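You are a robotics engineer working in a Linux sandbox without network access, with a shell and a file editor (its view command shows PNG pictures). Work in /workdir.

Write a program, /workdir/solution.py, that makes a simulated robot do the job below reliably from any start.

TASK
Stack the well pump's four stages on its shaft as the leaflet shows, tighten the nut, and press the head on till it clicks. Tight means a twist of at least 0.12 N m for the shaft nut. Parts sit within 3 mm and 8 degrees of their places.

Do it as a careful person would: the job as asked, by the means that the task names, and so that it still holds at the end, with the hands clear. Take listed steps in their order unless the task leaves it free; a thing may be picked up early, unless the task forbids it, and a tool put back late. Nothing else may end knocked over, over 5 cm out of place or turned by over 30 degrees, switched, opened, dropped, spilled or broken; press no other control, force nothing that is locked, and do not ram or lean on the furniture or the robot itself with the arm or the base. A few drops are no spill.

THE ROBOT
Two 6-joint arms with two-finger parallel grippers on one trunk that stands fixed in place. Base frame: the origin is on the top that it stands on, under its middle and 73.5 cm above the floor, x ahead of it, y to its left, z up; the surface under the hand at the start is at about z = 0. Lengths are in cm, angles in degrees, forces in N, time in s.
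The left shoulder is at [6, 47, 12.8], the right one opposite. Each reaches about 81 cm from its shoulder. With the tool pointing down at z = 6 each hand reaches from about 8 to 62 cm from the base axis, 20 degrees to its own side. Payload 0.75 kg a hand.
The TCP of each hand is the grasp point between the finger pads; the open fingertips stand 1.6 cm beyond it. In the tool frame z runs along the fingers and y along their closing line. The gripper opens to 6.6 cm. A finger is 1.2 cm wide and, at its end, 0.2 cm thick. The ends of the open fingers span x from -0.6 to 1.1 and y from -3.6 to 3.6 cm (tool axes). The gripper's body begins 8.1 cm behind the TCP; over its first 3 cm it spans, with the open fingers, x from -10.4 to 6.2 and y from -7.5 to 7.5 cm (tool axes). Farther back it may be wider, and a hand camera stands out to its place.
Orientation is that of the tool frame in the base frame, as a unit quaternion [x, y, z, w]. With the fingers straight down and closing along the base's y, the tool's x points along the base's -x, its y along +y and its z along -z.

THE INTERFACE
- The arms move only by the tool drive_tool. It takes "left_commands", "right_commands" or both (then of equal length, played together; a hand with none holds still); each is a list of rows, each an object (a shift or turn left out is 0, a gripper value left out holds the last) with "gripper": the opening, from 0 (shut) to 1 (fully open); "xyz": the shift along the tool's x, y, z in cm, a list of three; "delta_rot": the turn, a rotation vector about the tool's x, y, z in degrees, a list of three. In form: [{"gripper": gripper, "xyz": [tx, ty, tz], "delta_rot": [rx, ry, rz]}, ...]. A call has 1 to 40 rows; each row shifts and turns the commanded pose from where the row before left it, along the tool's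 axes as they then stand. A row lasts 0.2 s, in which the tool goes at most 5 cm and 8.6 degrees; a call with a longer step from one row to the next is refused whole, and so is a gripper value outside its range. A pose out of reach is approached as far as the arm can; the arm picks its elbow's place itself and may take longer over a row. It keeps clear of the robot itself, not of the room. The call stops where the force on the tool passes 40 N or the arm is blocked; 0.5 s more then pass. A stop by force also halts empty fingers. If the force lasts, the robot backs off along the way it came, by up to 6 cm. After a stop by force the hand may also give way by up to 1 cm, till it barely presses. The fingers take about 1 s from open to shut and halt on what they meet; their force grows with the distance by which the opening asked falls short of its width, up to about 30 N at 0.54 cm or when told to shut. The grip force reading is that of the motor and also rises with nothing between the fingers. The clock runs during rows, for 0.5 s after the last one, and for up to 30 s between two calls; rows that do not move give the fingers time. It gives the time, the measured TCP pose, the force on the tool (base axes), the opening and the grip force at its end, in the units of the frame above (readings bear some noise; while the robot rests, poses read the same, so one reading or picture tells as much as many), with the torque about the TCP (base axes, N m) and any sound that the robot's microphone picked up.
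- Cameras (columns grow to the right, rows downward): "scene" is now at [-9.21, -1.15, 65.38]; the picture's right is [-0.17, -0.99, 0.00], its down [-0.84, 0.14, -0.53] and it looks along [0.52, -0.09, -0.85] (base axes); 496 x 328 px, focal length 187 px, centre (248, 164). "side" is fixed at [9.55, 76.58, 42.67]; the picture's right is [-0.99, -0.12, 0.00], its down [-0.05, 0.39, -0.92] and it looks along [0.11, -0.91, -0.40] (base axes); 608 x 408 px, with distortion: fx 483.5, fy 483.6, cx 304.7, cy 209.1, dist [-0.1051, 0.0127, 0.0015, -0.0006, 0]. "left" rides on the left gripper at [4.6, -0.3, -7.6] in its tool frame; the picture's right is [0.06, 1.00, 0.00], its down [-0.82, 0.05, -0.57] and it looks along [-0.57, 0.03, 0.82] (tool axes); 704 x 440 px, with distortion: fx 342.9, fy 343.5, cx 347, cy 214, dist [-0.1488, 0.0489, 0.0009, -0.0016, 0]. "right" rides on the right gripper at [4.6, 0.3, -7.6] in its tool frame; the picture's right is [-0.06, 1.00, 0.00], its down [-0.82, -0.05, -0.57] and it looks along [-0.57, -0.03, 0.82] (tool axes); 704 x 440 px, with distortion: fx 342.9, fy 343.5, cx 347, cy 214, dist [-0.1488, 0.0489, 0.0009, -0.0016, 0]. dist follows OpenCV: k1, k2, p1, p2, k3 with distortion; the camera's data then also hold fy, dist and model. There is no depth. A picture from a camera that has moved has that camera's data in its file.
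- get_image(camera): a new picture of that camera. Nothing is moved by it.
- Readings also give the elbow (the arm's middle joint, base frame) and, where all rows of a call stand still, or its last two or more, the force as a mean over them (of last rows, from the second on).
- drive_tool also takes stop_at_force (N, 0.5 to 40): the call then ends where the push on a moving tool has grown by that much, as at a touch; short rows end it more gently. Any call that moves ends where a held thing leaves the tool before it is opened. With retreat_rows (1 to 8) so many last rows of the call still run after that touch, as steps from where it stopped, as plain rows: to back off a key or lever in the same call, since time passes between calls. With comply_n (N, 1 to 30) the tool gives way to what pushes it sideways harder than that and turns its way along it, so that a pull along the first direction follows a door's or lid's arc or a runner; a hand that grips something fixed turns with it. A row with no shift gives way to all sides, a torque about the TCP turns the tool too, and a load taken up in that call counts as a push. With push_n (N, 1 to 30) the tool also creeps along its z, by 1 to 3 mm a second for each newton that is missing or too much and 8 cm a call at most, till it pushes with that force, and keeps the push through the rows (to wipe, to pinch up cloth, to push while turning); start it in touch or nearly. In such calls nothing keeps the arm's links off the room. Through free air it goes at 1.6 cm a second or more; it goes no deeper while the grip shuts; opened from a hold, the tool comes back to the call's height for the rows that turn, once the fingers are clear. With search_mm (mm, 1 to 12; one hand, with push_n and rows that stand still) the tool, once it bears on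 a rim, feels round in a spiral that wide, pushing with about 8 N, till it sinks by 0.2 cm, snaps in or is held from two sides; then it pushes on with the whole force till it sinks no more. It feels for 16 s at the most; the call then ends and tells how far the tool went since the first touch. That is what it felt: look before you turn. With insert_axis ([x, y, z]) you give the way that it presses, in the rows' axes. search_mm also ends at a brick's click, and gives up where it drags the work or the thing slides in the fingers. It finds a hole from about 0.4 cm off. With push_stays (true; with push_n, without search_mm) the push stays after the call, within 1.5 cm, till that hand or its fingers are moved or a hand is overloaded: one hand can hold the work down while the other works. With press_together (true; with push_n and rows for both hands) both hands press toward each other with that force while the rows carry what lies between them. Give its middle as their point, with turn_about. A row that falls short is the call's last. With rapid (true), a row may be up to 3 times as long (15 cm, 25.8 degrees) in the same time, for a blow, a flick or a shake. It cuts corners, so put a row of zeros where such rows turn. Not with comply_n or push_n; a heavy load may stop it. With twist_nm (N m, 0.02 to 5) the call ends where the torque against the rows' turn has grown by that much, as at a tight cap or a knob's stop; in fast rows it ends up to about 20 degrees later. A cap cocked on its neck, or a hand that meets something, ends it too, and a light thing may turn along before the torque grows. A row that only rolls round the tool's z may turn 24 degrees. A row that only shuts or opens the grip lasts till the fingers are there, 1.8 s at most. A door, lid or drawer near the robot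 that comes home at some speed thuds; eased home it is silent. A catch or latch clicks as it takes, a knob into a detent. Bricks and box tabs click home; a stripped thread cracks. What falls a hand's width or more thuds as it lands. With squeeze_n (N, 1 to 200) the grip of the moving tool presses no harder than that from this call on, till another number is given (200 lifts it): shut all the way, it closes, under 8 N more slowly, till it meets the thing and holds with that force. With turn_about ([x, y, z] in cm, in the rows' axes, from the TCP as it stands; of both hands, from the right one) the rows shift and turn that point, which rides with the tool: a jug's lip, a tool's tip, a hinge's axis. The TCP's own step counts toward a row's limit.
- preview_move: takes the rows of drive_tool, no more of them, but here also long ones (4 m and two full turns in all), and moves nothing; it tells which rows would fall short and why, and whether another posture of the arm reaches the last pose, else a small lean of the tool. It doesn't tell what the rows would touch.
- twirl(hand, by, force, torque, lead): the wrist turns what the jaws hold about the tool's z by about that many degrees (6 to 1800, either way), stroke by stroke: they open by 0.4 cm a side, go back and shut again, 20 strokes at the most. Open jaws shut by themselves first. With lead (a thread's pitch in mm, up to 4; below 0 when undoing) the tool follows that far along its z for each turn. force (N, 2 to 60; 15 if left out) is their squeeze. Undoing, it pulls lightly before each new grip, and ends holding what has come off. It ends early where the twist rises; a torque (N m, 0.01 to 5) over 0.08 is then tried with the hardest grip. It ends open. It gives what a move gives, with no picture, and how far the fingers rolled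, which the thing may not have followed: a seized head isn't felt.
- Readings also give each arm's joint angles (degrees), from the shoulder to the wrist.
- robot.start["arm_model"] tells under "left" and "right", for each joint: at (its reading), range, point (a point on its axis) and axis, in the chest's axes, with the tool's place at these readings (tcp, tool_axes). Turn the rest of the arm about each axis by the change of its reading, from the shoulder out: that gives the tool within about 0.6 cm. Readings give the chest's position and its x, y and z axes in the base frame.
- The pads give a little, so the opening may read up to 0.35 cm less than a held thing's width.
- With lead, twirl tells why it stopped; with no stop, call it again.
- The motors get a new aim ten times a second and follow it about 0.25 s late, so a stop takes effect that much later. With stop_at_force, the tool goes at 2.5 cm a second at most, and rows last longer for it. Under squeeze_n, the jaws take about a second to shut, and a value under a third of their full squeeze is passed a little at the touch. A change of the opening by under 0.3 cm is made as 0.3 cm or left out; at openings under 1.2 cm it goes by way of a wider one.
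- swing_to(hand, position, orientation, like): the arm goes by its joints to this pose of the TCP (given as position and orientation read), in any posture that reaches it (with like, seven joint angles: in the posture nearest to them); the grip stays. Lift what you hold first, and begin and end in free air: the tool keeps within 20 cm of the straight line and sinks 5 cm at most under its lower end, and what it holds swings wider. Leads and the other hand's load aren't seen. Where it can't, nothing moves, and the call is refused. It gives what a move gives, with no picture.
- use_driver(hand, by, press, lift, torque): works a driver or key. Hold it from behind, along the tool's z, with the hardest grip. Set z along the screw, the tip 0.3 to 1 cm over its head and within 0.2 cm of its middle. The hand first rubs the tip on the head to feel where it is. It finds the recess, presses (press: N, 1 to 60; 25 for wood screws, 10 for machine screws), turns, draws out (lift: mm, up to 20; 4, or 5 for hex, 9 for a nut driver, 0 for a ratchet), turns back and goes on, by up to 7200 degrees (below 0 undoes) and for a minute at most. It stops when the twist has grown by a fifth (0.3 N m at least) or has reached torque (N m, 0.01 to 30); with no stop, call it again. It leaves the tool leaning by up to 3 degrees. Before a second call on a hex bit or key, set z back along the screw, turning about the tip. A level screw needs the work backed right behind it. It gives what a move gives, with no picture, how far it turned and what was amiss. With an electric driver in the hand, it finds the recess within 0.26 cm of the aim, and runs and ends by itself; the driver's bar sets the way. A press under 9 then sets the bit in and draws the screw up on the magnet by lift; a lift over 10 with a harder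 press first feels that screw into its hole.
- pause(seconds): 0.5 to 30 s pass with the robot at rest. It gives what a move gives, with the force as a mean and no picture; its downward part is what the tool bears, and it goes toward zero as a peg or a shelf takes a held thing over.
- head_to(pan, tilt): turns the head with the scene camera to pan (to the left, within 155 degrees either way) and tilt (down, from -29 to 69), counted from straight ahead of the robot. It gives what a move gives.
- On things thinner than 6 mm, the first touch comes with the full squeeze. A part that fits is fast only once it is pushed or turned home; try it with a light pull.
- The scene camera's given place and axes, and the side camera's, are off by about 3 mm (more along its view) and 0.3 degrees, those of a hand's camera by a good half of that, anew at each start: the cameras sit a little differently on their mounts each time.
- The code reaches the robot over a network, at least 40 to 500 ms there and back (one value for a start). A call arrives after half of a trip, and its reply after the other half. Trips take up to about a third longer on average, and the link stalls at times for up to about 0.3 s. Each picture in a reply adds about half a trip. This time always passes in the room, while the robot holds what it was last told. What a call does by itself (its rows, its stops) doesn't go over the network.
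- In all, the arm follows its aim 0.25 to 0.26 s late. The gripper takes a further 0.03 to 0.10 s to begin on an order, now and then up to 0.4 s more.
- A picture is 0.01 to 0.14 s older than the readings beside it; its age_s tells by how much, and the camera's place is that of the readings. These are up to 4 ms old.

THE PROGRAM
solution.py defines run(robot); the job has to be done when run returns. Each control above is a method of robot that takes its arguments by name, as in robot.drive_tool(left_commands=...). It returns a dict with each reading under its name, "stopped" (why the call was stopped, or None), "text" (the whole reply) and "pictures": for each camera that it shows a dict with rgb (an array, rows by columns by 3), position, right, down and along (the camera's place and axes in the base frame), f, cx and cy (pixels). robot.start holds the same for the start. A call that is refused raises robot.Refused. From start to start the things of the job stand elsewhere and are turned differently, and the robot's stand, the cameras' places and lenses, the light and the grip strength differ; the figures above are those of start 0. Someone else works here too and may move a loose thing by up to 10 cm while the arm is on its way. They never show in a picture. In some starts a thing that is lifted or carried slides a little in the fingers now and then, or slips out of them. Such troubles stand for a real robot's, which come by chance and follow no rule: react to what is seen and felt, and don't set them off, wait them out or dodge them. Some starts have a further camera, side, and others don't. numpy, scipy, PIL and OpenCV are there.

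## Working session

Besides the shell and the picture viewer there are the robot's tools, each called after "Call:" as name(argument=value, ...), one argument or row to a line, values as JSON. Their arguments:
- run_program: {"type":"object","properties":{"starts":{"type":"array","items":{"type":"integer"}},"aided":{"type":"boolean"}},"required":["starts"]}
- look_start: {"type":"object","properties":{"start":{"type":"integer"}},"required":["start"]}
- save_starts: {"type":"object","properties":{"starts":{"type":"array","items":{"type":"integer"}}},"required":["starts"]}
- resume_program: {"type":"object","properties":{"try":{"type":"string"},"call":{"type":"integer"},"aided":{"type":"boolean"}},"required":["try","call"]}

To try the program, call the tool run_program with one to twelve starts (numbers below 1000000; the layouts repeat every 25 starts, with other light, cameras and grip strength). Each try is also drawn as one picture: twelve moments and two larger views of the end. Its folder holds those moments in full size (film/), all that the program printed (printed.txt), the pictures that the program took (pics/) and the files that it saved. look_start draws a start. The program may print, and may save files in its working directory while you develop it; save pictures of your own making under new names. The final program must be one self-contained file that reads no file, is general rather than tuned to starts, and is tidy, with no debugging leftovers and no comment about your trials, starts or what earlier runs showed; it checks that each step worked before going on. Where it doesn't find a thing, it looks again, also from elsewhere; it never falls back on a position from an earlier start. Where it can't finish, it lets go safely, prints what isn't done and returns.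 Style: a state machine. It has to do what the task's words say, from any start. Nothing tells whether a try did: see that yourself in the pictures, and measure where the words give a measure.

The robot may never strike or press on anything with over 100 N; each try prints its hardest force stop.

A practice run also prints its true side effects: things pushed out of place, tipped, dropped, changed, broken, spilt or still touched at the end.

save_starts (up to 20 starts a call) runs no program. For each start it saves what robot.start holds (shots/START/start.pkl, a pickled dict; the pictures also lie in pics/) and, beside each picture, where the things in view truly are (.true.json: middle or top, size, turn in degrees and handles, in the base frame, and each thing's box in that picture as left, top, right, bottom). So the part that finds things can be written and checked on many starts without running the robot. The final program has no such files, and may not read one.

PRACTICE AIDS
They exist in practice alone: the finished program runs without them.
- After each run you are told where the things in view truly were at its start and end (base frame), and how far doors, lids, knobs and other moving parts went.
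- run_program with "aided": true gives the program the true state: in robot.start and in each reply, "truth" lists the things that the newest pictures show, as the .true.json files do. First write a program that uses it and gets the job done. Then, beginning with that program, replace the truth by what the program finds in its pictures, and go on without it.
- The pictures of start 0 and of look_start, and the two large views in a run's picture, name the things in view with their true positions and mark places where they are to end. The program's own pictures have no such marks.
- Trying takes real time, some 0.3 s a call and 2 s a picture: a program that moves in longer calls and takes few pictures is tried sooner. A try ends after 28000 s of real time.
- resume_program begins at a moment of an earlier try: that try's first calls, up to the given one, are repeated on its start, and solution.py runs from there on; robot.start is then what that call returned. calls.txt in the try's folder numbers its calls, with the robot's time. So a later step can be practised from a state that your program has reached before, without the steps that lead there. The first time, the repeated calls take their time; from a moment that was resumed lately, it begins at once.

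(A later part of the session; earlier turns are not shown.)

```bash
cd /workdir && sed -n 1,420p src/80_job*
```

```text
# ---------------------------------------------------------------- the job

# Looks at the pump that calibrate an arm: turn from the arm's bearing, tilt of the tool, its height,
# and how far the line of sight lies below and beside the fingers (degrees and cm).
CALIBRATION_LOOKS = [(0, 15, 25, 18, 0), (45, 10, 24, 12, 8), (-45, 10, 24, 12, -8),
                     (-30, 35, 23, 15, 10), (30, 35, 23, 15, -10), (0, 0, 23, 22, 0)]
PATIENCE = 9                        # setbacks with one part before the job is given up
NUT_FREE, NUT_LIGHT = 2.5, 1.22     # openings that clear the nut and that hold it lightly
NUT_TWIST = 0.25                    # N m to which the nut is tightened
STROKE = 240 * DEG
# Where a part is tried on the shaft, in turn: shift from the axis and, for a keyed part, twist.
TRIALS = [(np.zeros(3), 0.0)] + [(rot_z(k * 144 * DEG) @ vec(0.14, 0, 0), twist * DEG)
                                 for k, twist in enumerate((4, -4, 8, -8, 0))]
# Pushes on the head, in N: away from the arm's shoulder, across and down.
PUSHES = [(1, 0, 8), (2, 0, 14), (3, 0, 19), (3.5, 0, 23), (0, 0, 26), (7, 0, 26), (4, 0, 29), (4, 3, 26), (4, -3, 26)]


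class Job:
    """The state machine: each state is a method that returns the next one."""

    def __init__(self, robot):
        self.robot = robot
        self.arms = [Arm(robot, "right"), Arm(robot, "left")]
        self.pump = None
        self.loose = []             # parts known to lie about
        self.dismissed = []         # places where something passed for a part
        self.sought = KINDS         # what a survey has to find
        self.search_from = None
        self.done = 0               # number of parts that are in place
        self.setbacks = 0           # with the present part
        self.part = self.grasp = None
        self.gripping = False
        self.taken_at = None        # the tool's pose where the part was picked up
        self.axis = None            # where the working arm sees the shaft
        self.snug = False           # the nut has run down to its seat
        self.fastened = False       # the present part has been tightened or has clicked

    # -- helpers

    @property
    def kind(self):
        return STACK[self.done][0]

    @property
    def seat(self):
        return STACK[self.done][1]

    @property
    def arm(self):
        return self.grasp.arm

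    @property
    def held(self):
        return self.arm.tool * self.grasp.held

    @property
    def holding(self):
        return self.gripping and self.kind.width - 0.55 < self.arm.opening < self.kind.width + 0.35

    def at_shaft(self, point):
        return dist(point[:2], self.pump.pose.p[:2]) < 1.5

    def needed(self, kind):
        return sum(other is kind for other, _ in STACK[self.done:])

    def known(self, kind):
        return [part for part in self.loose if part.kind is kind and not doubtful(self.pump, part)]

    def forget(self, part):
        self.loose = [other for other in self.loose if other is not part]

    def room(self, without=None):
        return Room(self.pump, self.arms, [part for part in self.loose if part is not without])

    def note_parts(self, view, middle, reach):
        """Adds what a picture shows near a point to the known parts."""
        found = find_parts(view, self.pump, Room(self.pump, self.arms, []), middle, reach)
        self.loose = distinct(self.loose + [part for part in found if not self.is_dismissed(part)])

    def is_dismissed(self, part):
        return plausibility(part) < 0.6 and any(dist(part.middle, spot) < 2 for spot in self.dismissed)

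    def examine(self, view, part):
        """Replaces a part by what a close picture shows at its place, and returns that."""
        middle = part.middle
        self.forget(part)
        found = find_parts(view, self.pump, Room(self.pump, self.arms, []), middle, 8, part)
        for other in found:
            other.examined = dist(other.middle, middle) < 1.5 + other.kind.radius and other.score > CONVINCING
        self.loose = distinct(self.loose + [other for other in found if other.examined or not self.is_dismissed(other)])
        there = [other for other in self.loose if not doubtful(self.pump, other) and dist(other.middle, middle) < 2.5]
        if not there:
            self.dismissed.append(middle)
            self.loose = [other for other in self.loose if other.examined or not self.is_dismissed(other)]
        return there

    def go(self, arm, goal, jaws=None):
        """Takes an arm to a tool pose by a clear way."""
        load = self.grasp.held(self.kind.cloud()) if self.gripping and arm is self.arm else None
        path = self.room().route(arm, arm.through([goal])[0], max(arm.opening, jaws or 0), load)
        arm.follow(path, 1.0 if load is None else 0.7, jaws, still=2)
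        arm.trim()

    def arm_for(self, point):
        return self.arms[int(point[1] > self.pump.tray.p[1] / 2)]

    @staticmethod
    def parking(arm):
        out = np.sign(arm.shoulder[1]) * 10 * DEG
        return Pose(arm.shoulder * vec(1, 1, 0) + rot_z(out) @ vec(24, 0, 25), hand_axes(out, 0))

    def make_way_for(self, arm):
        for other in self.arms:
            if other is not arm and dist(other.tool.p, self.parking(other).p) > 5:
                self.go(other, self.parking(other))

    def look_at(self, arm, target, turn, tilt, height, below, beside=0):
        """A picture of a point from the nearest viewpoint to the given one that the arm can take."""
        for lean in [*range(tilt, 56, 5), *range(tilt - 5, -36, -5)]:
            axes = hand_axes(arm.bearing(target) + turn * DEG, lean * DEG)
            ray = axes @ vec(-np.sin(below * DEG), np.tan(beside * DEG), np.cos(below * DEG))
            mount = axes @ arm.camera_mount().p
            goal = Pose(target + ray * (height + mount[2] - target[2]) / ray[2] - mount, axes)
            if posture_cost(self.room(), arm, [goal], JAW) < np.inf:
                self.make_way_for(arm)
                self.go(arm, goal, JAW)
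                return arm.look()
        return None

    def tool_for(self, foot, spin=0.0):
        """The tool pose that holds the part upright on the shaft's axis with its foot at a height."""
        return Pose(self.axis + foot * UP, self.pump.pose.R @ rot_z(self.grasp.spin + spin)) * self.grasp.held.inverse

    def force_on_shaft(self, outward, across, down):
        return rot_z(self.arm.bearing(self.axis)) @ vec(outward, across, -down)

    def find_pump_again(self):
        """Takes a good look at the pump, which may have been shifted or turned."""
        free = [arm for arm in self.arms if not (self.gripping and arm is self.arm)]
        arm = min(free, key=lambda arm: dist(arm.tool.p, self.pump.pose.p))
        for look in CALIBRATION_LOOKS:
            view = self.look_at(arm, self.pump.at(4), *look)
            if view and self.pump.follow(view, 11):
                return
        raise Trouble("the pump was not found again")

    def lift_off_shaft(self):
        self.arm.glide(self.arm.tool.shifted(max(HOVER - self.held.p[2], 0) * UP), pace=0.25)

    def let_go(self):
        arm = self.arm
        arm.follow([arm.joints], still=0)
        arm.set_jaws(self.grasp.opening, still=1)
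        self.gripping = False
        if arm.solve(stood_back(arm.tool)) is None:
            arm.follow([arm.raised(arm.joints, arm.tool.p[2] + LOOK_BACK)], 0.5, still=2)
        else:
            arm.glide(stood_back(arm.tool), pace=0.5, still=2)
        arm.trim()

    def setback(self, why, then):
        print(f"Step {self.done + 1}, {self.kind.name}: {why}")
        self.setbacks += 1
        return then if self.setbacks <= PATIENCE else self.give_up

    def advance(self, state):
        """Runs one state and returns the next."""
        try:
            return state()
        except (Trouble, self.robot.Refused) as trouble:
            if state in (self.finish, self.give_up):
                print(f"The arms could not be parked: {trouble}")
                return None
            return self.setback(trouble, self.recover)

    # -- states: finding the way about

    def clear_view(self):
        for arm in self.arms:
            arm.rest()
            arm.follow([arm.raised(arm.joints, 25)] + arm.through([self.parking(arm)]))
        return self.seek_pump

    def seek_pump(self):
        for pan, tilt in ((0, 55), (-12, 50), (12, 60)):
            self.robot.head_to(pan=pan, tilt=tilt)
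            self.pump = find_pump(View(self.robot.get_image(camera="scene")["pictures"]["scene"]))
            if self.pump:
                return self.calibrate
        raise Trouble("the pump was not found")

    def calibrate(self):
        for arm in self.arms:
            arm.sightings = []
            for look in 2 * CALIBRATION_LOOKS:
                if len(arm.sightings) == len(CALIBRATION_LOOKS):
                    break
                view = self.look_at(arm, self.pump.at(4), *look)
                if view and not arm.finger_fit:
                    arm.find_fingers(view)
                if view and arm.finger_fit:
                    self.pump.sight(arm, view, max(7 / (1 + 0.8 * len(arm.sightings)), 1) * DEG)
            if len(arm.sightings) < 4:
                raise Trouble(f"the {arm.side} arm could not be calibrated")
        self.search_from = self.pump.pose(vec(8, 14, 0))
        return self.survey

    def survey(self):
        """Looks over the table, outward from one place, till enough of the parts sought are known."""
        self.grasp, pump = None, self.pump
        spots = pump.tray(np.mgrid[-26:23:4, -54:55:4, 2.5:3].reshape(3, -1).T)
        spots = spots[Room(pump, self.arms, []).gaps(spots) > 0.5]
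        far_side = [self.arm_for(spot) is not self.arm_for(self.search_from) for spot in spots]
        order = np.linalg.norm(spots - self.search_from, axis=1) + 60 * np.array(far_side) + 150 * (pump.on_tray(spots) < -3)
        spots, turn = spots[np.argsort(order)], (0, 30, -30)[self.setbacks % 3]
        while len(spots) and any(len(self.known(kind)) < self.needed(kind) for kind in self.sought):
            first, unseen = spots[0], np.arange(len(spots)) > 0
            view = self.look_at(self.arm_for(first), first, turn, -10, 23, 20)
            if view:
                rings = view.project(spots[:, None] + arc(3.2, 0, 10)[:, 0])
                unseen &= ((view.shows(rings).mean(1) < 0.85) | (np.linalg.norm(spots - view.pose.p, axis=1) > 38)
                           | (np.linalg.norm(spots - first, axis=1) > 21))
                self.note_parts(view, first, 24)
            spots = spots[unseen]
            for part in [part for part in self.loose if doubtful(pump, part) and part.kind in self.sought]:
                view = part in self.loose and self.look_at(self.arm_for(part.middle), part.middle, turn, 0, 12, 15)
                if view:
                    self.examine(view, part)
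        if not self.known(self.kind):
            self.dismissed = []
            return self.setback("it was not found", self.survey)
        return self.choose

    # -- states: fetching a part

    def choose(self):
        self.sought = [self.kind]
        if not self.known(self.kind):
            return self.survey
        plans = []
        for part in self.known(self.kind):
            cost, grasp = plan_grasp(self.room(part), self.pump, self.arms, part, self.seat)
            plans.append((cost + 10 * max(0.55 - part.score, 0), grasp, part))
        _, self.grasp, self.part = min(plans, key=lambda plan: plan[0])
        self.search_from = self.part.middle
        if self.grasp is None:
            self.loose = [part for part in self.loose if part.kind is not self.kind
                          and dist(part.middle, self.search_from) > 8]
            return self.setback("it cannot be reached", self.survey)
        self.make_way_for(self.arm)
        return self.inspect

    def inspect(self):
        """Looks at the part from just behind the grasp, till the grasp needs no more change."""
        for _ in range(3):
            self.go(self.arm, stood_back(self.grasp.tool_on(self.part)), JAW)
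            there = [part for part in self.examine(self.arm.look(), self.part) if part.kind is self.kind]
            if not there:
                return self.setback("it is not where it was", self.survey)
            self.part = there[0]
            _, grasp = plan_grasp(self.room(self.part), self.pump, [self.arm], self.part, self.seat, self.arm.tool)
            if grasp is None:
                return self.setback("this arm cannot take it", self.choose)
            self.grasp = grasp
            change = stood_back(grasp.tool_on(self.part)).offset_from(self.arm.tool)
            if np.linalg.norm(change[:3]) < 2 and np.linalg.norm(change[3:]) < 16 * DEG:
                break
        return self.pick

    def pick(self):
        arm, kind, grasp = self.arm, self.kind, self.grasp
        tool = grasp.tool_on(self.part)
        self.forget(self.part)
        near = stood_back(tool, min(kind.height - kind.grip + 0.8, 2.2))
        arm.glide(near, jaws=grasp.opening, still=2)
        arm.trim()
        arm.settle(near, PAD, 0.12, 0.25, tries=3)
        arm.glide(tool, pace=0.2)
        if arm.tool(PAD)[2] - tool(PAD)[2] > 0.55:
            raise Trouble("the fingers met something beside it")
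        arm.trim()
        arm.settle(tool, PAD, 0.18, 0.18, tries=2)
        arm.set_jaws(0, still=1)
        self.gripping = True
        if not self.holding:
            if self.part.score < 0.45:
                self.dismissed.append(self.part.middle)
            raise Trouble("the fingers missed it")
        grasp.held = arm.tool.inverse * (self.part.pose * kind.upended if grasp.upended else self.part.pose)
        grasp.held.p[1] = 0
        if self.at_shaft(self.held.p):
            self.lift_off_shaft()
        else:
            self.taken_at = arm.tool
            arm.glide(arm.tool.shifted(3 * UP))
        arm.trim()
        return self.carry

    def carry(self):
        self.axis = self.pump.pose.p
        self.make_way_for(self.arm)
        self.go(self.arm, self.tool_for(HOVER))
        return self.line_up

    # -- states: fitting a part

    def line_up(self):
        """Measures the part in the fingers and the shaft's tip in one picture."""
        arm = self.arm
        view = arm.look()
        self.part.pose = self.held
        self.part.locate_held(view, arm.tool)
        if not self.holding or self.part.score < 0.35:
            raise Trouble("it is not in the fingers as it was")
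        self.grasp.held = arm.tool.inverse * self.part.pose
        self.axis = self.pump.find_tip(view, self.part)
        return self.hang_washer if self.kind is WASHER else self.lower

    def lower(self):
        """Sets the part on the shaft; where it stalls, lifts it a little and tries again close by."""
        arm, centre, height = self.arm, self.axis, SHAFT_TOP + 0.5
        for shift, twist in TRIALS:
            self.axis, twist = centre + shift, twist * self.kind.keyed
            arm.glide(self.tool_for(height + 0.5, twist))
            arm.trim()
            arm.settle(self.tool_for(height, twist), self.grasp.held.p, 0.06, 0.25, 8 if height > SHAFT_TOP else 2)
            if self.descend(twist):
                return self.press if self.kind is HEAD else self.release
            height = self.held.p[2] + 0.35
        raise Trouble("it does not go down the shaft")

    def descend(self, twist):
        """Feels the part down the shaft in short steps; False if it stalls on the way."""
        kind, wiggled_at = self.kind, np.inf
        landing = LANDING.get(kind, self.seat)
        while True:
            start = self.held.p[2]
            goal = max(start - (1.0 if start > HEX_TOP - 0.8 else 2.0), landing - 1.0)
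            self.arm.glide(self.tool_for(goal, twist), pace=0.25)
            height = self.held.p[2]
            if height < landing - 0.65:
                raise Trouble("nothing is there to bear it")
            if goal + 0.35 < height < landing + (0.3 if kind in LANDING or wiggled_at < landing + 1 else 0.15):
                return True
            if start - height < 0.25:
                if kind in (SPACER, BUSH) and height < HEX_TOP - 0.3:
                    return True             # only the fingers cock it; let go, it slides home
                if height > wiggled_at - 0.3:
                    return False
                wiggled_at = height
                self.wiggle(twist)

    def wiggle(self, twist):
        """Bears down lightly on a widening spiral, twisting a keyed part to and fro."""
        height = self.held.p[2] - 0.6
        self.arm.glide(*[self.tool_for(height, twist + self.kind.keyed * a * np.sin(a) * 0.8 * DEG)
                         .shifted(0.03 * a * vec(np.cos(a), np.sin(a), 0)) for a in np.linspace(0, 4 * np.pi, 17)],
                       pace=0.12)

    def hang_washer(self):
        """Lands the washer aslant on the tip and draws it across, so that its hole catches."""
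        arm, upright = self.arm, self.tool_for(SHAFT_TOP)
        side = unit(upright.R[:, 1] * vec(1, 1, 0))

        def tool(rise, along, across, lean):
            washer = Pose(self.axis + (SHAFT_TOP + rise) * UP + along * np.cross(side, UP) + across * side,
                          rot(-lean * DEG * side) @ upright.R @ self.grasp.held.R)
            return washer * self.grasp.held.inverse
        for across in (0, 0.15, -0.15, 0.07, -0.07):
            arm.glide(tool(1.0, -0.2, across, 11))
            arm.trim()
            arm.settle(tool(0.45, -0.2, across, 11), self.grasp.held.p, 0.08, 0.15, tries=3)
            arm.glide(tool(-0.2, -0.2, across, 11), tool(-0.4, 0.15, across, 11), tool(-0.8, 0, 0, 6), pace=0.06)
            if self.held.p[2] < SHAFT_TOP - 0.35:
                return self.release
        raise Trouble("it does not go over the tip")

    def press(self):
        """Pushes the head down harder and harder till it clicks."""
        arm, start = self.arm, self.arm.joints
        arm.heard = ""
        with suppress(Stopped):
            for push in PUSHES:
                if not arm.clicked:
                    arm.push(start, self.grasp.held(HEAD.grip * UP), self.force_on_shaft(*push))
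        self.fastened = arm.clicked
        return self.release

    def release(self):
        self.let_go()
        return self.check

    def check(self):
        """Looks, if need be from several sides, whether the part sits where it should."""
        kind, seat, seen = self.kind, self.seat, None
        for turn in (None, 25, -25):
            view = self.arm.look() if turn is None else self.look_at(self.arm, self.pump.at(seat / 2), turn, 15, 26, 15)
            if view is None:
                continue
            self.pump.follow(view, 1.5 if turn is None else 11, (kind.radius + 0.15, seat, seat + kind.height + 0.9))
            part = find_on_shaft(view, self.pump, kind, seat)
            if part is None:
                continue
            self.part = seen = part
            if kind is NUT and not self.fastened and part.pose.p[2] < LANDING[NUT] + 0.25:
                return self.torque_up if self.snug else self.tighten
            if part.pose.p[2] < seat + 0.25 and part.lean < (4 if kind.large else 8) * DEG:
                if self.fastened or kind not in LANDING:
                    return self.next_part
        if self.fastened and (kind is HEAD or seen is None or seen.pose.p[2] < seat + 0.5):
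            return self.next_part
        if seen is None:
            self.search_from = self.pump.pose.p
            return self.setback("it is not on the shaft", self.survey)
        return self.setback("it is not home", self.retake)

    def spanner(self, point, height):
        """An arm, and its poses above and on the nut, with a point of the tool on the shaft's axis.

        The fingers stand as upright as the arm's reach allows, on two flats, and rolled well back.
```

```bash
cd /workdir && sed -n 420,560p src/80_job.py; cat src/50_parts.py
```

```text
        The fingers stand as upright as the arm's reach allows, on two flats, and rolled well back.
        """
        def tool(arm, heading, tilt, z):
            R = turn_onto(-UP, hand_axes(arm.bearing(self.axis), tilt * DEG)[:, 2]) @ hand_axes(heading, 0)
            return Pose(self.axis + z * UP - R @ point, R)
        for tilt in range(0, 15, 2):
            options = []
            for arm in self.arms:
                for heading in heading_of(self.part.pose.R[:, 0]) + DEG * np.arange(0, 360, 60):
                    poses = tool(arm, heading, tilt + 8 * bool(tilt), SHAFT_TOP + 2.2), tool(arm, heading, tilt, height)
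                    above, on = [arm.solve(pose) for pose in poses]
                    if above is not None and on is not None:
                        options.append((abs(on[5] + STROKE / 2) + (arm is not self.arm), arm, *poses))
            if options:
                return min(options, key=lambda option: option[0])[1:]
        raise Trouble("the nut cannot be reached from above")

    def straddle_nut(self, point, height):
        """Sets the open fingers on both sides of the nut; returns the tool's pose there."""
        self.axis = self.pump.pose.p
        arm, above, tool = self.spanner(point, height)
        self.grasp = replace(self.grasp, arm=arm)
        self.make_way_for(arm)
        self.go(arm, above, NUT_FREE + 1)
        arm.glide(tool, pace=0.2, jaws=NUT_FREE + 0.5)
        arm.trim()
        arm.settle(tool, point, 0.08, 0.15, tries=4)
        return tool

    def tighten(self):
        """Runs the nut down in light strokes till it seats."""
        point = PAD * UP
        tool = self.straddle_nut(point, self.part.pose.p[2] + 0.5)
        for _ in range(13):
            self.snug = not self.arm.roll(STROKE, 1.0, NUT_LIGHT, twist=0.1)
            if self.snug:
                return self.release
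            self.arm.roll(-STROKE, 1.0, NUT_FREE)
            tool = tool.shifted(-min(0.08, tool(point)[2] - self.seat - 0.4) * UP)
            self.arm.settle(tool, point, 0.15, 0.25, tries=2)
        raise Trouble("it does not seat")

    def torque_up(self):
        """Takes the nut with the full grip, holds the pump down by it and turns it in small steps till it is tight."""
        self.straddle_nut(PAD, self.seat + 0.45)
        arm, twists = self.arm, [0.0, 0.0]
        arm.set_jaws(0, still=1)
        arm.push(arm.joints, PAD, self.force_on_shaft(1.5, 0, 10))
        closed = arm.opening
        while len(twists) < 24 and not self.fastened:
            arm.roll(4 * DEG, 0.2, 0)
            twists.append(arm.twist)
            closed = min(closed, arm.opening)
            at_grip_limit = arm.opening > closed + 0.06
            self.fastened = np.mean(twists[-3:]) > NUT_TWIST * (0.75 if at_grip_limit else 1)
        self.let_go()
        self.snug = max(twists) > NUT_TWIST / 2
        return self.check if self.fastened else self.setback("it is not tight yet", self.check)

    def next_part(self):
        if self.kind is HEAD:
            return self.finish
        self.pump.built = self.done = self.done + 1
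        self.setbacks, self.fastened, self.grasp = 0, False, None
        if self.kind is HEAD:
            self.find_pump_again()          # tightening the nut may have turned it
        return self.choose

    def finish(self):
        print("The pump is assembled.")
        self.make_way_for(None)

    # -- states: putting things right

    def recover(self):
        """Goes on according to where the part in work is now."""
        if self.search_from is None:
            return self.clear_view
        if self.grasp is None:
            return self.survey
        arm = self.arm
        arm.follow([arm.joints], still=2)
        at_shaft = self.at_shaft(arm.tool(PAD))
        if self.holding:
            if at_shaft:
                self.lift_off_shaft()
                self.find_pump_again()
            return self.carry if self.setbacks % 3 else self.put_back
        self.search_from = arm.tool(PAD)
        self.forget(self.part)
        self.let_go()
        return self.check if at_shaft or self.at_shaft(self.part.pose.p) else self.survey

    def retake(self):
        """Prepares to lift a part that has stuck on the shaft and to fit it afresh."""
        self.fastened = self.snug = False
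        if self.kind is NUT and self.part.pose.p[2] < LANDING[NUT] + 0.25:
            return self.tighten
        _, grasp = plan_grasp(self.room(), self.pump, self.arms, self.part, self.seat, self.arm.tool)
        if grasp is None:
            raise Trouble("it cannot be taken off again")
        self.grasp = grasp
        self.make_way_for(self.arm)
        self.go(self.arm, stood_back(grasp.tool_on(self.part)), JAW)
        return self.pick

    def put_back(self):
        """Sets the part down where it was taken, to take it afresh."""
        self.make_way_for(self.arm)
        self.go(self.arm, self.taken_at.shifted(3 * UP))
        self.arm.glide(self.taken_at, pace=0.2)
        self.let_go()
        self.search_from = self.taken_at(PAD)
        return self.survey

    def give_up(self):
        print("Not done: " + ", ".join(kind.name for kind, _ in STACK[self.done:]) + ".")
        if self.grasp and self.holding:
            if self.at_shaft(self.held.p):
                self.lift_off_shaft()
            self.put_back()
        elif self.grasp:
            self.let_go()
        if self.pump:
            self.make_way_for(None)


def run(robot):
    job = Job(robot)
    state = job.clear_view
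    while state:
        state = job.advance(state)
# ---------------------------------------------------------------- the parts

@dataclass(frozen=True)
class Kind:
    """A kind of part.  Its frame has the origin at the middle of its foot and z along its bore."""
    name: str
    radius: float
    height: float
    wall: float                 # height of its outer wall
    grip: float                 # height of the fingertips on it
    width: float                # between the fingers
    rings: tuple                # round edges seen from above: (radius, height)
    colour: tuple
    hexagon: float = 0.0        # width across the flats of the hexagon on its top
    keyed: bool = False         # its hexagon has to line up with the shaft's

    @property
    def large(self):
        return self.radius > 2

    @property
    def rolls(self):
        return self.height > self.radius and not self.large

    @property
    def gripped_by_flats(self):
        return self.width < 2 * self.radius

    def outline(self, eye):
        """Its edges as seen from `eye`, both in its own frame."""
        if not self.large and eye[2] < self.height / 2:
            return self.outline(self.upended(eye)) * vec(1, -1, -1) + self.height * UP
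        rings = self.rings
        if self is SPACER:          # from afar the two edges of its thin wall are seen farther apart
            rings = [(0.71 + side * max(0.08, 0.0035 * np.linalg.norm(eye)), self.height) for side in (1, -1)]
        edges = [arc(radius, z, int(14 + 12 * radius)) for radius, z in rings]
        if self.hexagon:
            edges.append(hexagon(self.hexagon, self.height, int(4 + self.hexagon)))
        edges = np.concatenate(edges)
        crown = max([self.hexagon / 2] + [radius for radius, z in rings if z == self.height])
        edges = edges[~behind_cylinder(edges[:, 0], eye, crown, 0, self.height - 0.02)
                      | (np.hypot(*edges[:, 0, :2].T) < crown)]
        off_axis = np.hypot(*eye[:2])
        if self is NUT and off_axis > abs(eye[2]):
            corners = [rot_z(k * 60 * DEG) @ vec(self.radius, 0, 0) for k in range(7)]
            for a, b in zip(corners, corners[1:]):
                if unit(a + b) @ eye > self.radius:
                    edges = np.concatenate([edges, line(a, b, 4)] + [line(c, c + self.wall * UP, 5) for c in (a, b)])
        elif off_axis > self.radius + 0.3 * abs(eye[2]) and self.wall > 0.5 and self is not NUT:
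            span = 2 * np.arccos(self.radius / off_axis)
            edges = np.r_[edges, arc(self.radius, 0, int(8 + 6 * self.radius), heading_of(eye), span)]
            if self is not IMPELLER:
                edges = np.r_[edges, flanks(self.radius, 0.1, self.wall - 0.1, eye, 6)]
        return edges

    @property
    def upended(self):
        return Pose(self.height * UP, rot_x(np.pi))

    def cloud(self, margin=0.0):
        return cylinder(self.radius + margin, 0, self.height)


# Colours as ranges of saturation, redness and brightness, all in logarithms of the channels.
CREAM = (-0.1, -0.2, -0.55), (0.55, 0.1, 1.0)
GREY = (-0.3, -0.1, -2.5), (0.65, 0.1, 0.3)
BRONZE = (0.7, -0.04, -2.5), (2.0, 0.2, 0.3)
BRASS = (0.85, -0.6, -2.5), (2.5, -0.07, 0.3)

IMPELLER = Kind("impeller", 2.5, 1.2, 0.9, 0.15, 5.0, ((2.5, 0.9), (1.5, 0.9), (1.0, 1.2)), CREAM, 1.03, keyed=True)
SPACER = Kind("spacer", 0.8, 1.2, 1.2, 0.5, 1.6, ((0.79, 1.2), (0.63, 1.2)), GREY)
DIFFUSER = Kind("diffuser", 3.0, 2.8, 2.4, 1.1, 6.0, ((3.0, 2.4), (2.7, 2.8), (0.86, 2.8)), GREY)
BUSH = Kind("bush", 0.9, 1.6, 1.6, 0.6, 1.8, ((0.89, 1.6), (0.63, 1.6)), BRONZE)
SPIDER = Kind("spider", 3.0, 2.6, 2.05, 0.9, 6.0,
              ((2.97, 2.05), (2.68, 2.6), (2.3, 2.6), (1.44, 2.03), (1.2, 2.03), (0.94, 2.03)), GREY)
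WASHER = Kind("washer", 0.9, 0.2, 0.2, -0.25, 1.8, ((0.89, 0.2), (0.44, 0.2)), GREY)
NUT = Kind("nut", 0.87, 1.6, 1.6, 0.7, 1.5, ((0.45, 1.6),), BRASS, 1.44)
HEAD = Kind("head", 3.0, 4.1, 2.17, 3.0, 3.6, ((3.0, 2.17), (2.75, 2.53), (1.3, 4.1)), BRASS, 3.62, keyed=True)
KINDS = IMPELLER, SPACER, DIFFUSER, BUSH, SPIDER, WASHER, NUT, HEAD

# The leaflet's order, with the height at which each part's foot comes to sit.
STACK = [(kind, seat + 2.4 * stage) for stage in range(4)
         for kind, seat in ((IMPELLER, 5.7), (SPACER, 6.9), (DIFFUSER, 5.2))]
STACK += [(BUSH, 15.25), (SPIDER, 14.75), (WASHER, 16.8), (NUT, 17.0), (HEAD, 16.75)]
# Where those come to rest first that have to be turned or pressed from there.
LANDING = {NUT: 17.7, HEAD: 17.35}


@dataclass(eq=False)
class Part:
    kind: Kind
    pose: Pose
    score: float = 0.0          # how well the last picture bore it out, 0 to 1
    examined: bool = False      # it has been seen from close by

    @property
    def middle(self):
        return self.pose(self.kind.height / 2 * UP)

    @property
    def lean(self):
        return np.arccos(min(abs(self.pose.axis[2]), 1))

    @property
    def lying(self):
        return self.lean > 60 * DEG

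    def edges(self, view):
        return self.pose(self.kind.outline(self.pose.inverse(view.pose.p)))

    def hides(self, points, view):
        kind, local = self.kind, self.pose.inverse
        return behind_cylinder(local(points), local(view.pose.p), kind.radius + 0.1, -0.1, kind.height)

    def overlaps(self, other):
        return dist(self.middle[:2], other.middle[:2]) < 0.8 * (self.kind.radius + other.kind.radius)

    def off_colour(self, view):
        """By how much its colour in a picture is wrong for its kind."""
        spots = np.concatenate([arc(share * self.kind.radius, 0, 24)[:, 0] for share in (0.3, 0.5, 0.7, 0.9)])
        red, green, blue = np.log(view.sample(view.light, view.project(self.middle + spots)) + 0.04).T
        vivid = np.argsort(red - blue)[-24:]
        colour = vec((red - blue)[vivid].mean(), (red - 1.5 * green + 0.5 * blue)[vivid].mean(), np.percentile(green, 75))
        return min(np.abs(colour - np.clip(colour, *self.kind.colour)) @ vec(0.6, 2.0, 0.5), 0.4)

    def slide(self, view, reach):
        """Shifts it to where its outline matches the picture best."""
        shifts = level_shifts(reach, 0.16)
        blur = round(np.clip((0.13 if self.kind.large else 0.1) * view.focal[0] / dist(view.pose.p, self.middle), 1, 3))
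        scores = view.match(view.pose.inverse(self.edges(view)) + (shifts @ view.pose.R)[:, None, None], blur)
        self.pose, self.score = self.pose.shifted(shifts[np.argmax(scores)]), scores.max()

    def best_of(self, view, poses, blur):
        """Takes on the pose whose outline matches the picture best."""
        edges = self.kind.outline(self.pose.inverse(view.pose.p))
        scores = view.match(np.array([(view.pose.inverse * pose)(edges) for pose in poses]), blur)
        self.pose = poses[np.argmax(scores)]

    def refine(self, view, expected, frame, spread):
        """Fits the pose; it is expected within `spread` of `expected`, along and about a frame's axes."""
        edges, local = self.kind.outline(self.pose.inverse(view.pose.p)), frame.inverse * expected

        def placed(x):
            return frame * Pose(x[:3], rot(x[3:])) * local
        start = frame.inverse * self.pose * local.inverse
        fit = view.fit(lambda x: (view.pose.inverse * placed(x))(edges), np.r_[start.p, rot_vector(start.R)], spread)
        self.pose = placed(fit.x)
        sharp = view.match(view.pose.inverse(self.pose(edges))[None], 1.0)[0]
        self.score = (fit.support * min(fit.seen / len(edges) / 0.6, 1) + sharp) / 2

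    def find_spin(self, view):
        if self.kind.hexagon:
            self.best_of(view, [self.pose * Pose(np.zeros(3), rot_z(a * DEG)) for a in range(-30, 30, 4)], 1.0)

    def locate(self, view):
        """Measures a resting part whose place is nearly known."""
        if not self.lying:
            self.find_spin(view)
        lean = (4 if self.kind.large else 0.5) * DEG
        self.refine(view, self.pose, Pose(self.middle), (0.5, 0.5, 0.1, lean, lean, 10 * DEG))
        self.score -= self.off_colour(view) + 0.06 * self.lying

    def locate_held(self, view, tool):
        """Measures a part between the fingers, where it may have slid and swung."""
        expected, across = self.pose, tool.R[:, 1]
        frame = Pose(tool(PAD), np.c_[unit(np.cross(across, expected.axis)), across,
                                      unit(expected.axis - across * (across @ expected.axis))])
        moves = [Pose(vec(x, 0, z), rot_y(a * DEG)) for x in np.linspace(-0.6, 0.6, 13)
                 for z in np.linspace(-0.6, 0.4, 6) for a in range(-18, 19, 6)]
        self.best_of(view, [frame * move * frame.inverse * expected for move in moves], 2.0)
        self.find_spin(view)
        spin = (10 if self.kind.hexagon else 0.1) * DEG
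        self.refine(view, expected, frame, (0.2, 0.05, 0.12, 1.5 * DEG, 4 * DEG, spin))
```

```bash
cd /workdir && cat src/60_room.py; cat dev/common.py dev/f.py dev/r.py res.sh; cat q7.py q6.py
```

```text
# ---------------------------------------------------------------- room to move

FAR = 5.0                       # things farther off than this are of no concern
# The gripper's body in the tool frame: rail, two cameras and neck.
HAND_BOXES = [((-3.3, -7.5, -11.3), (3.0, 7.5, -7.9)), ((3.0, -0.9, -9.5), (6.2, 0.9, -7.3)),
              ((-11.5, -2.6, -14.8), (-5.7, 2.6, -10.0)), ((-5.7, -3.0, -22.0), (2.5, 3.0, -11.3))]
# Sections of a finger: z, x from and to, y from and to, margin to keep.
FINGER_SECTIONS = np.array([[1.6, -0.14, 0.76, 0, 0.27, 0.0], [-2.0, -1.45, 1.6, 0.36, 1.75, 0.2],
                            [-5.5, -2.8, 2.8, 0.7, 2.9, 0.4], [-7.9, -2.8, 2.8, 0.9, 3.2, 0.5]])


@lru_cache(maxsize=None)
def hand_cloud(opening):
    """Points on the hand in the tool frame, each with the margin that it is to keep."""
    points = []
    for low, high in HAND_BOXES:
        grid = np.stack(np.meshgrid(*[np.linspace(a, b, int((b - a) / 1.3) + 2) for a, b in zip(low, high)]), -1)
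        skin = grid[np.any(np.isclose(grid, low) | np.isclose(grid, high), -1)]
        points += [(*p, 0.7) for p in skin]
    for z in 1.6 - 9.5 * np.linspace(0, 1, 13) ** 1.5:
        _, x0, x1, y0, y1, margin = [np.interp(-z, -FINGER_SECTIONS[:, 0], c) for c in FINGER_SECTIONS.T]
        points += [(x, side * (y + opening / 2), z, margin)
                   for x in np.linspace(x0, x1, 3) for y in (y0, y1) for side in (-1, 1)]
    return np.array(points)


class Room:
    """What the arms have to keep clear of: the fixtures, the pump, the robot and the loose parts."""

    def __init__(self, pump, arms, parts):
        posts = [(np.zeros(3), 6.5, 70)] + [(arm.shoulder, r, h) for arm in arms for r, h in ((11, 8), (8, 19))]
        for part in parts:
            cloud = part.pose(part.kind.cloud())
            posts.append((part.middle, np.hypot(*(cloud - part.middle)[:, :2].T).max(), cloud[:, 2].max()))
        self.pump, self.blocks = pump, np.r_[pump.floors, pump.uprights, [pump.post(*post) for post in posts]]

    def gaps(self, points):
        """Distance of each point from the nearest thing; negative inside it."""
        p, blocks = self.pump.tray.inverse(points), self.blocks
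        blocks = blocks[np.all(np.abs(blocks[:, :2] - p[:, :2].mean(0))
                               < blocks[:, 2:4] + blocks[:, 4:5] + np.ptp(p[:, :2], axis=0) + FAR, 1)
                        & (blocks[:, 5] > p[:, 2].min() - FAR)]
        side, above = beside(p, blocks), p[:, 2:] - blocks[:, 5]
        gaps = np.hypot(np.maximum(side, 0), np.maximum(above, 0)) + np.minimum(np.maximum(side, above), 0)
        return np.min([gaps.min(1, initial=FAR), self.pump.before_leaflet(points), p[:, 2]], 0)

    def clearances(self, arm, q, opening, load=None):
        """Room left round the fingertips with their load, and round the rest of the arm."""
        cloud, tool = hand_cloud(round(opening, 1)), arm.tool_at(q)
        gaps, tips = self.gaps(tool(cloud[:, :3])) - cloud[:, 3], cloud[:, 2] > -1
        elbow, wrist, _ = arm.chain(q)
        body = min(gaps[~tips].min(), self.gaps(np.linspace(wrist, elbow, 12)[:7]).min() - 3.0)
        if load is not None:
            return min(gaps[tips].min(), self.gaps(tool(load)).min()), body
        return gaps[tips].min(), body

    def route(self, arm, goal, opening, load=None):
        """Joint waypoints from where the arm is to `goal` that keep clear of everything."""
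        def clearance(q):
            return min(self.clearances(arm, q, opening, load))

        def shortfall(path):
            """By how much a way passes things closer than is comfortable."""
            worst = 0.0
            for a, b in zip(path, path[1:]):
                for q in np.linspace(a, b, int(travel_time(a, b) / (2.2 * DEG)) + 2)[1:]:
                    here, gap = arm.tool_at(q).p, clearance(q)
                    wanted = min([1.8] + [room - 0.15 + 0.2 * dist(here, end) for end, room in ends])
                    worst = max(worst, wanted - gap if gap > min(wanted, 0.2) - 0.2 else np.inf)
                    if worst >= best[0]:
                        return worst
            return worst

        def travel_time(a, b):
            return np.abs((a - b) * vec(1, 1, 1, 0.5, 0.5, 0.3)).max()
        start = arm.joints
        ends = [(arm.tool_at(q).p, clearance(q)) for q in (start, goal)]
        paths = [[start] + [arm.raised(q, h) for q, h in ((start, first), (goal, second)) if h > arm.tool_at(q).p[2] + 1]
                 + [goal] for first in (0, 11, 17, 24, 28) for second in (0, 11, 17, 24, 28)]
        best = np.inf, None
        for path in sorted(paths, key=lambda path: sum(map(travel_time, path, path[1:]))):
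            lack = shortfall(path)
            if lack < best[0]:
                best = lack, path[1:]
            if lack < 0.1:
                break
        if best[1] is None:
            raise Trouble(f"no clear way for the {arm.side} arm")
        return best[1]


# ---------------------------------------------------------------- grasps

LOOK_BACK = 5.0                 # how far the hand stands back from a grasp to look at the part
BITE = 0.35                     # how far slanting fingers reach past a part's axis
HOVER = SHAFT_TOP + 2.5         # height of a part's foot while it is lined up with the shaft


@dataclass
class Grasp:
    arm: Arm
    held: Pose                  # the part in the tool frame
    upended: bool               # a lying part is taken with its foot as its top
    spin: float                 # how the part is turned on the shaft
    opening: float

    def tool_on(self, part):
        return (part.pose * part.kind.upended if self.upended else part.pose) * self.held.inverse


def stood_back(tool, by=LOOK_BACK):
    return tool.shifted(-by * tool.axis)


def posture_cost(room, arm, poses, opening):
    """How awkward some tool poses are; infinite if one is out of reach or touches anything."""
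    postures = [arm.solve(pose, spare=0.5) for pose in poses]
    if any(q is None for q in postures):
        return np.inf
    cost = 0.0
    for q in postures:
        tips, body = room.clearances(arm, q, opening)
        if tips < -0.3 or body < 0:
            return np.inf
        stretch = dist(arm.chain(q)[1], arm.shoulder)
        cost = max(cost, 0.3 * q[3] ** 2 + 0.15 * q[5] ** 2 + (max(stretch - 54, 0) / 5) ** 2
                   + 8 * max(25 * DEG - q[4], 0) + 12 * max(0.3 - tips, 0) + 1.5 * max(1 - body, 0))
    return cost


def plan_grasp(room, pump, arms, part, seat, near=None):
    """The least awkward way to take a part and set it on the shaft; `near` favours a tool pose."""
    kind = part.kind
    opening = min(kind.width + 1.1, JAW)

    def tool_in_part(spin, tilt, grip):
        axes = hand_axes(spin * DEG, tilt * DEG)
        return Pose(grip * UP - axes @ PAD + BITE * axes[:, 2] * vec(1, 1, 0), axes)

    @lru_cache(maxsize=None)
    def placing_cost(arm, heading, tilt, grip):
        tools = [Pose(pump.at(z), pump.pose.R) * tool_in_part(heading, tilt, grip) for z in (seat + 1.0, HOVER)]
        return posture_cost(room, arm, tools + [stood_back(tools[0], 4)], opening)

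    if part.lying:
        level = heading_of(part.pose.R[2, :2]) / DEG
        ways = [(3 + (abs(tilt) - 45) / 20, upended, (-level if upended else level) + side, tilt, kind.height / 2)
                for upended in (False, True) for side in (0, 180) for tilt in (-65, -55, -45, 45, 55, 65)]
    else:
        grip = kind.grip if pump.floor_at(part.middle, 0.6) > TRAY_TOP else max(kind.grip, -0.03)
        ways = [(((tilt - 16) / 22) ** 2 + 7 * higher, False, spin, tilt, grip + higher)
                for spin in range(0, 360, 60 if kind.gripped_by_flats else 15)
                for tilt in (-40, -20, 0, 10, 16, 22, 28, 32, 36, 40, 44, 48, 52)
                for higher in ((0, 0.3) if kind.rolls else (0,))]
    options = []
    for cost, upended, spin, tilt, grip in ways:
        grasp = Grasp(None, tool_in_part(spin, tilt, grip).inverse, upended, 0.0, opening)
        tool = grasp.tool_on(part)
        if near:
            cost += 1.5 * np.linalg.norm(rot_vector(tool.R @ near.R.T))
        options += [(cost, arm, grasp, tool, spin, tilt, grip) for arm in arms if arm.solve(tool) is not None]
    best = np.inf, None
    for cost, arm, grasp, tool, spin, tilt, grip in sorted(options, key=lambda option: option[0]):
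        if cost >= best[0]:
            break
        headings = range(spin % 60, 360, 60) if kind.keyed else range(0, 360, 15)
        placing, heading = min((placing_cost(arm, heading, tilt, grip), heading) for heading in headings)
        if cost + placing < best[0]:
            cost += placing + posture_cost(room, arm, [tool, stood_back(tool), tool.shifted(3 * UP)], opening)
            sight = np.linspace(stood_back(tool)(arm.camera_mount().p), part.middle + kind.height / 2 * UP, 20)
            cost += 4 * max(1 - room.gaps(sight[:-4]).min(), 0)
            if cost < best[0]:
                best = cost, replace(grasp, arm=arm, spin=(heading - spin) * DEG)
    return best




import pickle, time, io, traceback, os
np.set_printoptions(suppress=True, linewidth=200)
KINDS_T={'stage impeller':IMPELLER,'steel spacer':SPACER,'stage diffuser':DIFFUSER,'bronze bush':BUSH,'bearing spider':SPIDER,'shaft washer':WASHER,'shaft nut':NUT}
class Proxy:
    def __init__(s,robot,n=0,start=None):
        s._r=robot; s.n=n; s.start=start or robot.start; s.Refused=robot.Refused; s.last=robot.start
    def __getattr__(s,name):
        f=getattr(s._r,name)
        def g(**k):
            s.n+=1
            r=f(**k); s.last=r
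            t=r.get('text','')
            if r.get('stopped') or 'short' in t or r.get('sound') or 'sound' in t or 'hear' in t: print('   !call',s.n,name,r.get('stopped'),'|',t[:130].replace('\n',' '),'|',[l for l in t.split('\n') if 'sound' in l or 'hear' in l or 'short' in l][:3])
            return r
        return g
class Pk(pickle.Pickler):
    def persistent_id(s,o):
        if isinstance(o,Proxy) or type(o).__name__=='Fake': return 'robot'
        if isinstance(o,Kind): return 'g:'+o.name.upper()
        if isinstance(o,type) and globals().get(o.__name__) is o and o.__module__==Job.__module__: return 'g:'+o.__name__
class Upk(pickle.Unpickler):
    def persistent_load(s,i): return s.robot if i=='robot' else globals()[i[2:]]
def dump(o,path):
    with open(path,'wb') as f: Pk(f).dump(o)
def undump(path,robot=None):
    u=Upk(open(path,'rb')); u.robot=robot; return u.load()
LOG=[]; NOW={}
_look=Arm.look
def look(self):
    v=_look(self); j=NOW.get('job')
    LOG.append(dict(state=NOW.get('state'),done=j.done,n=self.robot.n,side=self.side,joints=v.joints,opening=v.opening,errors=self.errors.copy(),open=v.open>0,
        pic=dict(rgb=v.rgb,f=v.focal[0],fy=v.focal[1],cx=v.centre[0],cy=v.centre[1],dist=v.lens,position=v.pose.p,right=v.pose.R[:,0],down=v.pose.R[:,1],along=v.pose.R[:,2]),
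        tool=self.tool,pump=j.pump.pose,tray=j.pump.tray,leaflet=j.pump.leaflet,part=j.part and Part(j.part.kind,j.part.pose),held=j.grasp and j.grasp.held,truth=self.reply.get('truth')))
    return v
Arm.look=look
def true_parts(T):
    parts=[]
    for t in T:
        k=KINDS_T.get(t['name'],HEAD); c=np.array(t['centre']); tilt=t['tilt']
        R=rot_z(t['yaw']*DEG)
        if 60<tilt<120: R=rot_y(-np.pi/2)
        elif 3<tilt<60: R=rot_y(tilt*DEG*np.sign(c[0]-35))@R
        parts.append(Part(k,Pose(c-R[:,2]*k.height/2,R)))
    return parts
def near_truth(job,p):
    T=[t for t in job.robot.last.get('truth') or [] if KINDS_T.get(t['name'],HEAD) is job.part.kind]
    if not T: return ''
    t=min(T,key=lambda t:dist(t['centre'],p)); return f"truth {t['centre']} yaw {t['yaw']} tilt {t['tilt']}"
def report(job,name,nxt):
    P=job.part; g=job.grasp
    if name=='survey': print('   ',' '.join('%s%s(%.1f,%.1f,%.1f)%.2f'%(p.kind.name[:3],'L'*int(p.lying),*p.middle,p.score) for p in job.loose),'looks',sum(l['state']=='survey' for l in LOG))
    if name=='calibrate': print('   pump',job.pump.pose.p.round(2),[(len(a.sightings),(a.errors[:6]/DEG).round(1),a.errors[6:9].round(1)) for a in job.arms])
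    if not g or not P: return
    if name in ('inspect','line_up','check'):
        print('  ',P.kind.name,g.arm.side,'mid',P.middle.round(2),'yaw %.0f lean %.1f sc %.2f'%(heading_of(P.pose.R[:,0])/DEG,P.lean/DEG,P.score),
              'tooltilt %.0f'%(np.arctan2(-g.held.R[0,2],-g.held.R[2,2])/DEG), *(('axis',(job.axis-job.pump.pose.p).round(2),'pad',g.held.inverse(PAD).round(2)) if name=='line_up' else ('rise %.2f'%(P.pose.p[2]-job.seat),) if name=='check' else ()))
    if name=='pick': print('   open',job.arm.opening,'force',job.arm.reply[job.arm.side+'_finger_force'],'pad in part',g.held.inverse(PAD).round(2))
def spy(cls,name,after):
    f=getattr(cls,name)
    def g(self,*a,**k):
        try: return f(self,*a,**k)
        finally: after(self,*a,**k)
    g.__name__=name; setattr(cls,name,g)
def foot(): j=NOW['job']; return (j.held.p-j.axis).round(2)
spy(Arm,'glide',lambda s,*a,**k: NOW['state'] in('lower','hang_washer') and print('    %s'%('g' if len(a)<4 else 'WIGGLE'),foot(),s.opening))
spy(Arm,'push',lambda s,q,p,f: print('    push',f.round(1),foot(),'lean %.1f'%(np.arccos(NOW['job'].held.axis[2])/DEG),s.heard))
_rest=Arm.rest
def rest(s):
    if NOW.get('state')!='clear_view': print('    before rest: M',s.reply[s.side+'_moment'],'F',s.reply[s.side+'_ft_force'],'q5 %.1f'%(s.joints[5]/DEG),s.opening)
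    _rest(s)
Arm.rest=rest
spy(Arm,'roll',lambda s,a,*r,**k: print('    tw %.2f %.2f q5 %.0f'%(s.twist,s.opening,s.joints[5]/DEG),(s.tool(PAD)-NOW['job'].axis).round(2)) if 0<a<0.2 else a>0 and print('    roll',(s.tool(PAD*UP)-NOW['job'].axis).round(2),'q5 %.0f'%(s.joints[5]/DEG),s.opening,s.reply[s.side+'_finger_force'],s.reply[s.side+'_moment']))
_follow=Pump.follow
def follow(s,view,reach,cover=None):
    ok=_follow(s,view,reach,cover); o=s.pose.offset_from(s.tray); print('    follow',reach,ok,o[:2].round(2),'yaw %.1f'%(o[5]/DEG)); return ok
Pump.follow=follow
_examine=Job.examine
def short_name(p): return '%s%s(%.1f,%.1f,%.1f)%.2f'%(p.kind.name[:3],'L'*int(p.lying),*p.middle,p.score)
def examine(s,view,part):
    a=short_name(part); r=_examine(s,view,part); print('    examine',a,'->',*map(short_name,r),'' if view else 'NO VIEW'); return r
Job.examine=examine
def dev_loop(job,state,stop=lambda job,name:False):
    NOW['job']=job; t0=time.time(); short=[]; _sb=Job.setback
    def sb(s,why,then): short.append('%d%s/%s: %s'%(s.done,s.kind.name[:3],NOW['state'],str(why)[:70])); return _sb(s,why,then)
    Job.setback=sb
    try:
        while state:
            name=state.__name__; NOW['state']=name
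            for a in job.arms: a.reply={k:v for k,v in a.reply.items() if k!='pictures'}
            if name in('choose','lower','hang_washer','tighten','torque_up','recover','survey','pick'): dump((job,name,job.robot.n),'ck_%04d_%s_%d.pkl'%(job.robot.n,name,job.done))
            if stop(job,name): break
            print('[%d] t=%.0f real=%.0f %s %d'%(job.robot.n,job.robot.last.get('t',0),time.time()-t0,name,job.done))
            state=job.advance(state); report(job,name,state)
    except Exception: print(traceback.format_exc()[-900:])
    for l in LOG: l['pic']['rgb']=cv2.imencode('.png',l['pic']['rgb'])[1]; l['open']=np.packbits(l['open'])
    dump(LOG,'log.pkl'); print('END done',job.done,'real %.0f'%(time.time()-t0),short)
def resume(robot,path):
    px=Proxy(robot); job,name,n=undump(path,px); px.n=n; job.robot=px
    return job,getattr(job,name)
def run(robot):
    global print
    import builtins
    f=open('log.txt','w')
    def print(*a,**k):
        builtins.print(*a,file=f,flush=True)
        if a and a[0]=='END done': builtins.print(*[str(x)[:300] for x in a])
    job=Job(Proxy(robot)); dev_loop(job,job.clear_view)
def run(robot):
    job,state=resume(robot,CK)
    dev_loop(job,state,STOP)
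#!/bin/bash
# res.sh <ck path> <stop expr> [dev file]
cd /workdir; printf "CK='%s'\nSTOP=lambda j,n: %s\n" "/workdir/$1" "$2" > dev/_p.py; ./build.sh dev/common.py dev/_p.py ${3:-dev/r.py}
import re,sys,glob
for d in sorted(glob.glob('runs/%s_start*'%sys.argv[1])):
    t=open(d+'/log.txt').read()
    if 'tighten 15' not in t: continue
    t=t[t.index('tighten 15'):]
    R=re.findall(r'roll \[.*?\] q5 (\S+) (\S+) \S+ \[\S+ \S+ (\S+)\]',t)
    print(d.split('start')[1],'strokes',len(R),'Mz',' '.join(r[2] for r in R[-4:]),'stop q5',R[-1][0],'| nut',re.findall(r'nut \w+ mid.*yaw (\S+) .*rise (\S+)',t))
    print('    ',' '.join(a[-2:].lstrip('.')+('' if b<'1.43' else '*') for a,b in re.findall(r'tw (\S+) (\S+)',t)),'|',re.findall(r'follow 11 (.*)',t), [p for p in re.findall(r'push \[(.*?)\].*lean (\S+) (.*)',t) if p[2]][:2])
from env import *
for d in sys.argv[1:]:
    L=undump(d+'/log.pkl'); out=[]; last=None
    for l in L:
        T=[t for t in l['truth'] or [] if t['name']=='stage impeller' and 5<t['centre'][2]<14]
        y=tuple(int(wrap(t['yaw']+90,60)) for t in sorted(T,key=lambda t:t['centre'][2]))
        if y and y!=last and l['done']>=9: out.append('%s%d:%s'%(l['state'][:3],l['done'],','.join(map(str,y)))); last=y
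    print(d[-3:],' '.join(out))
```

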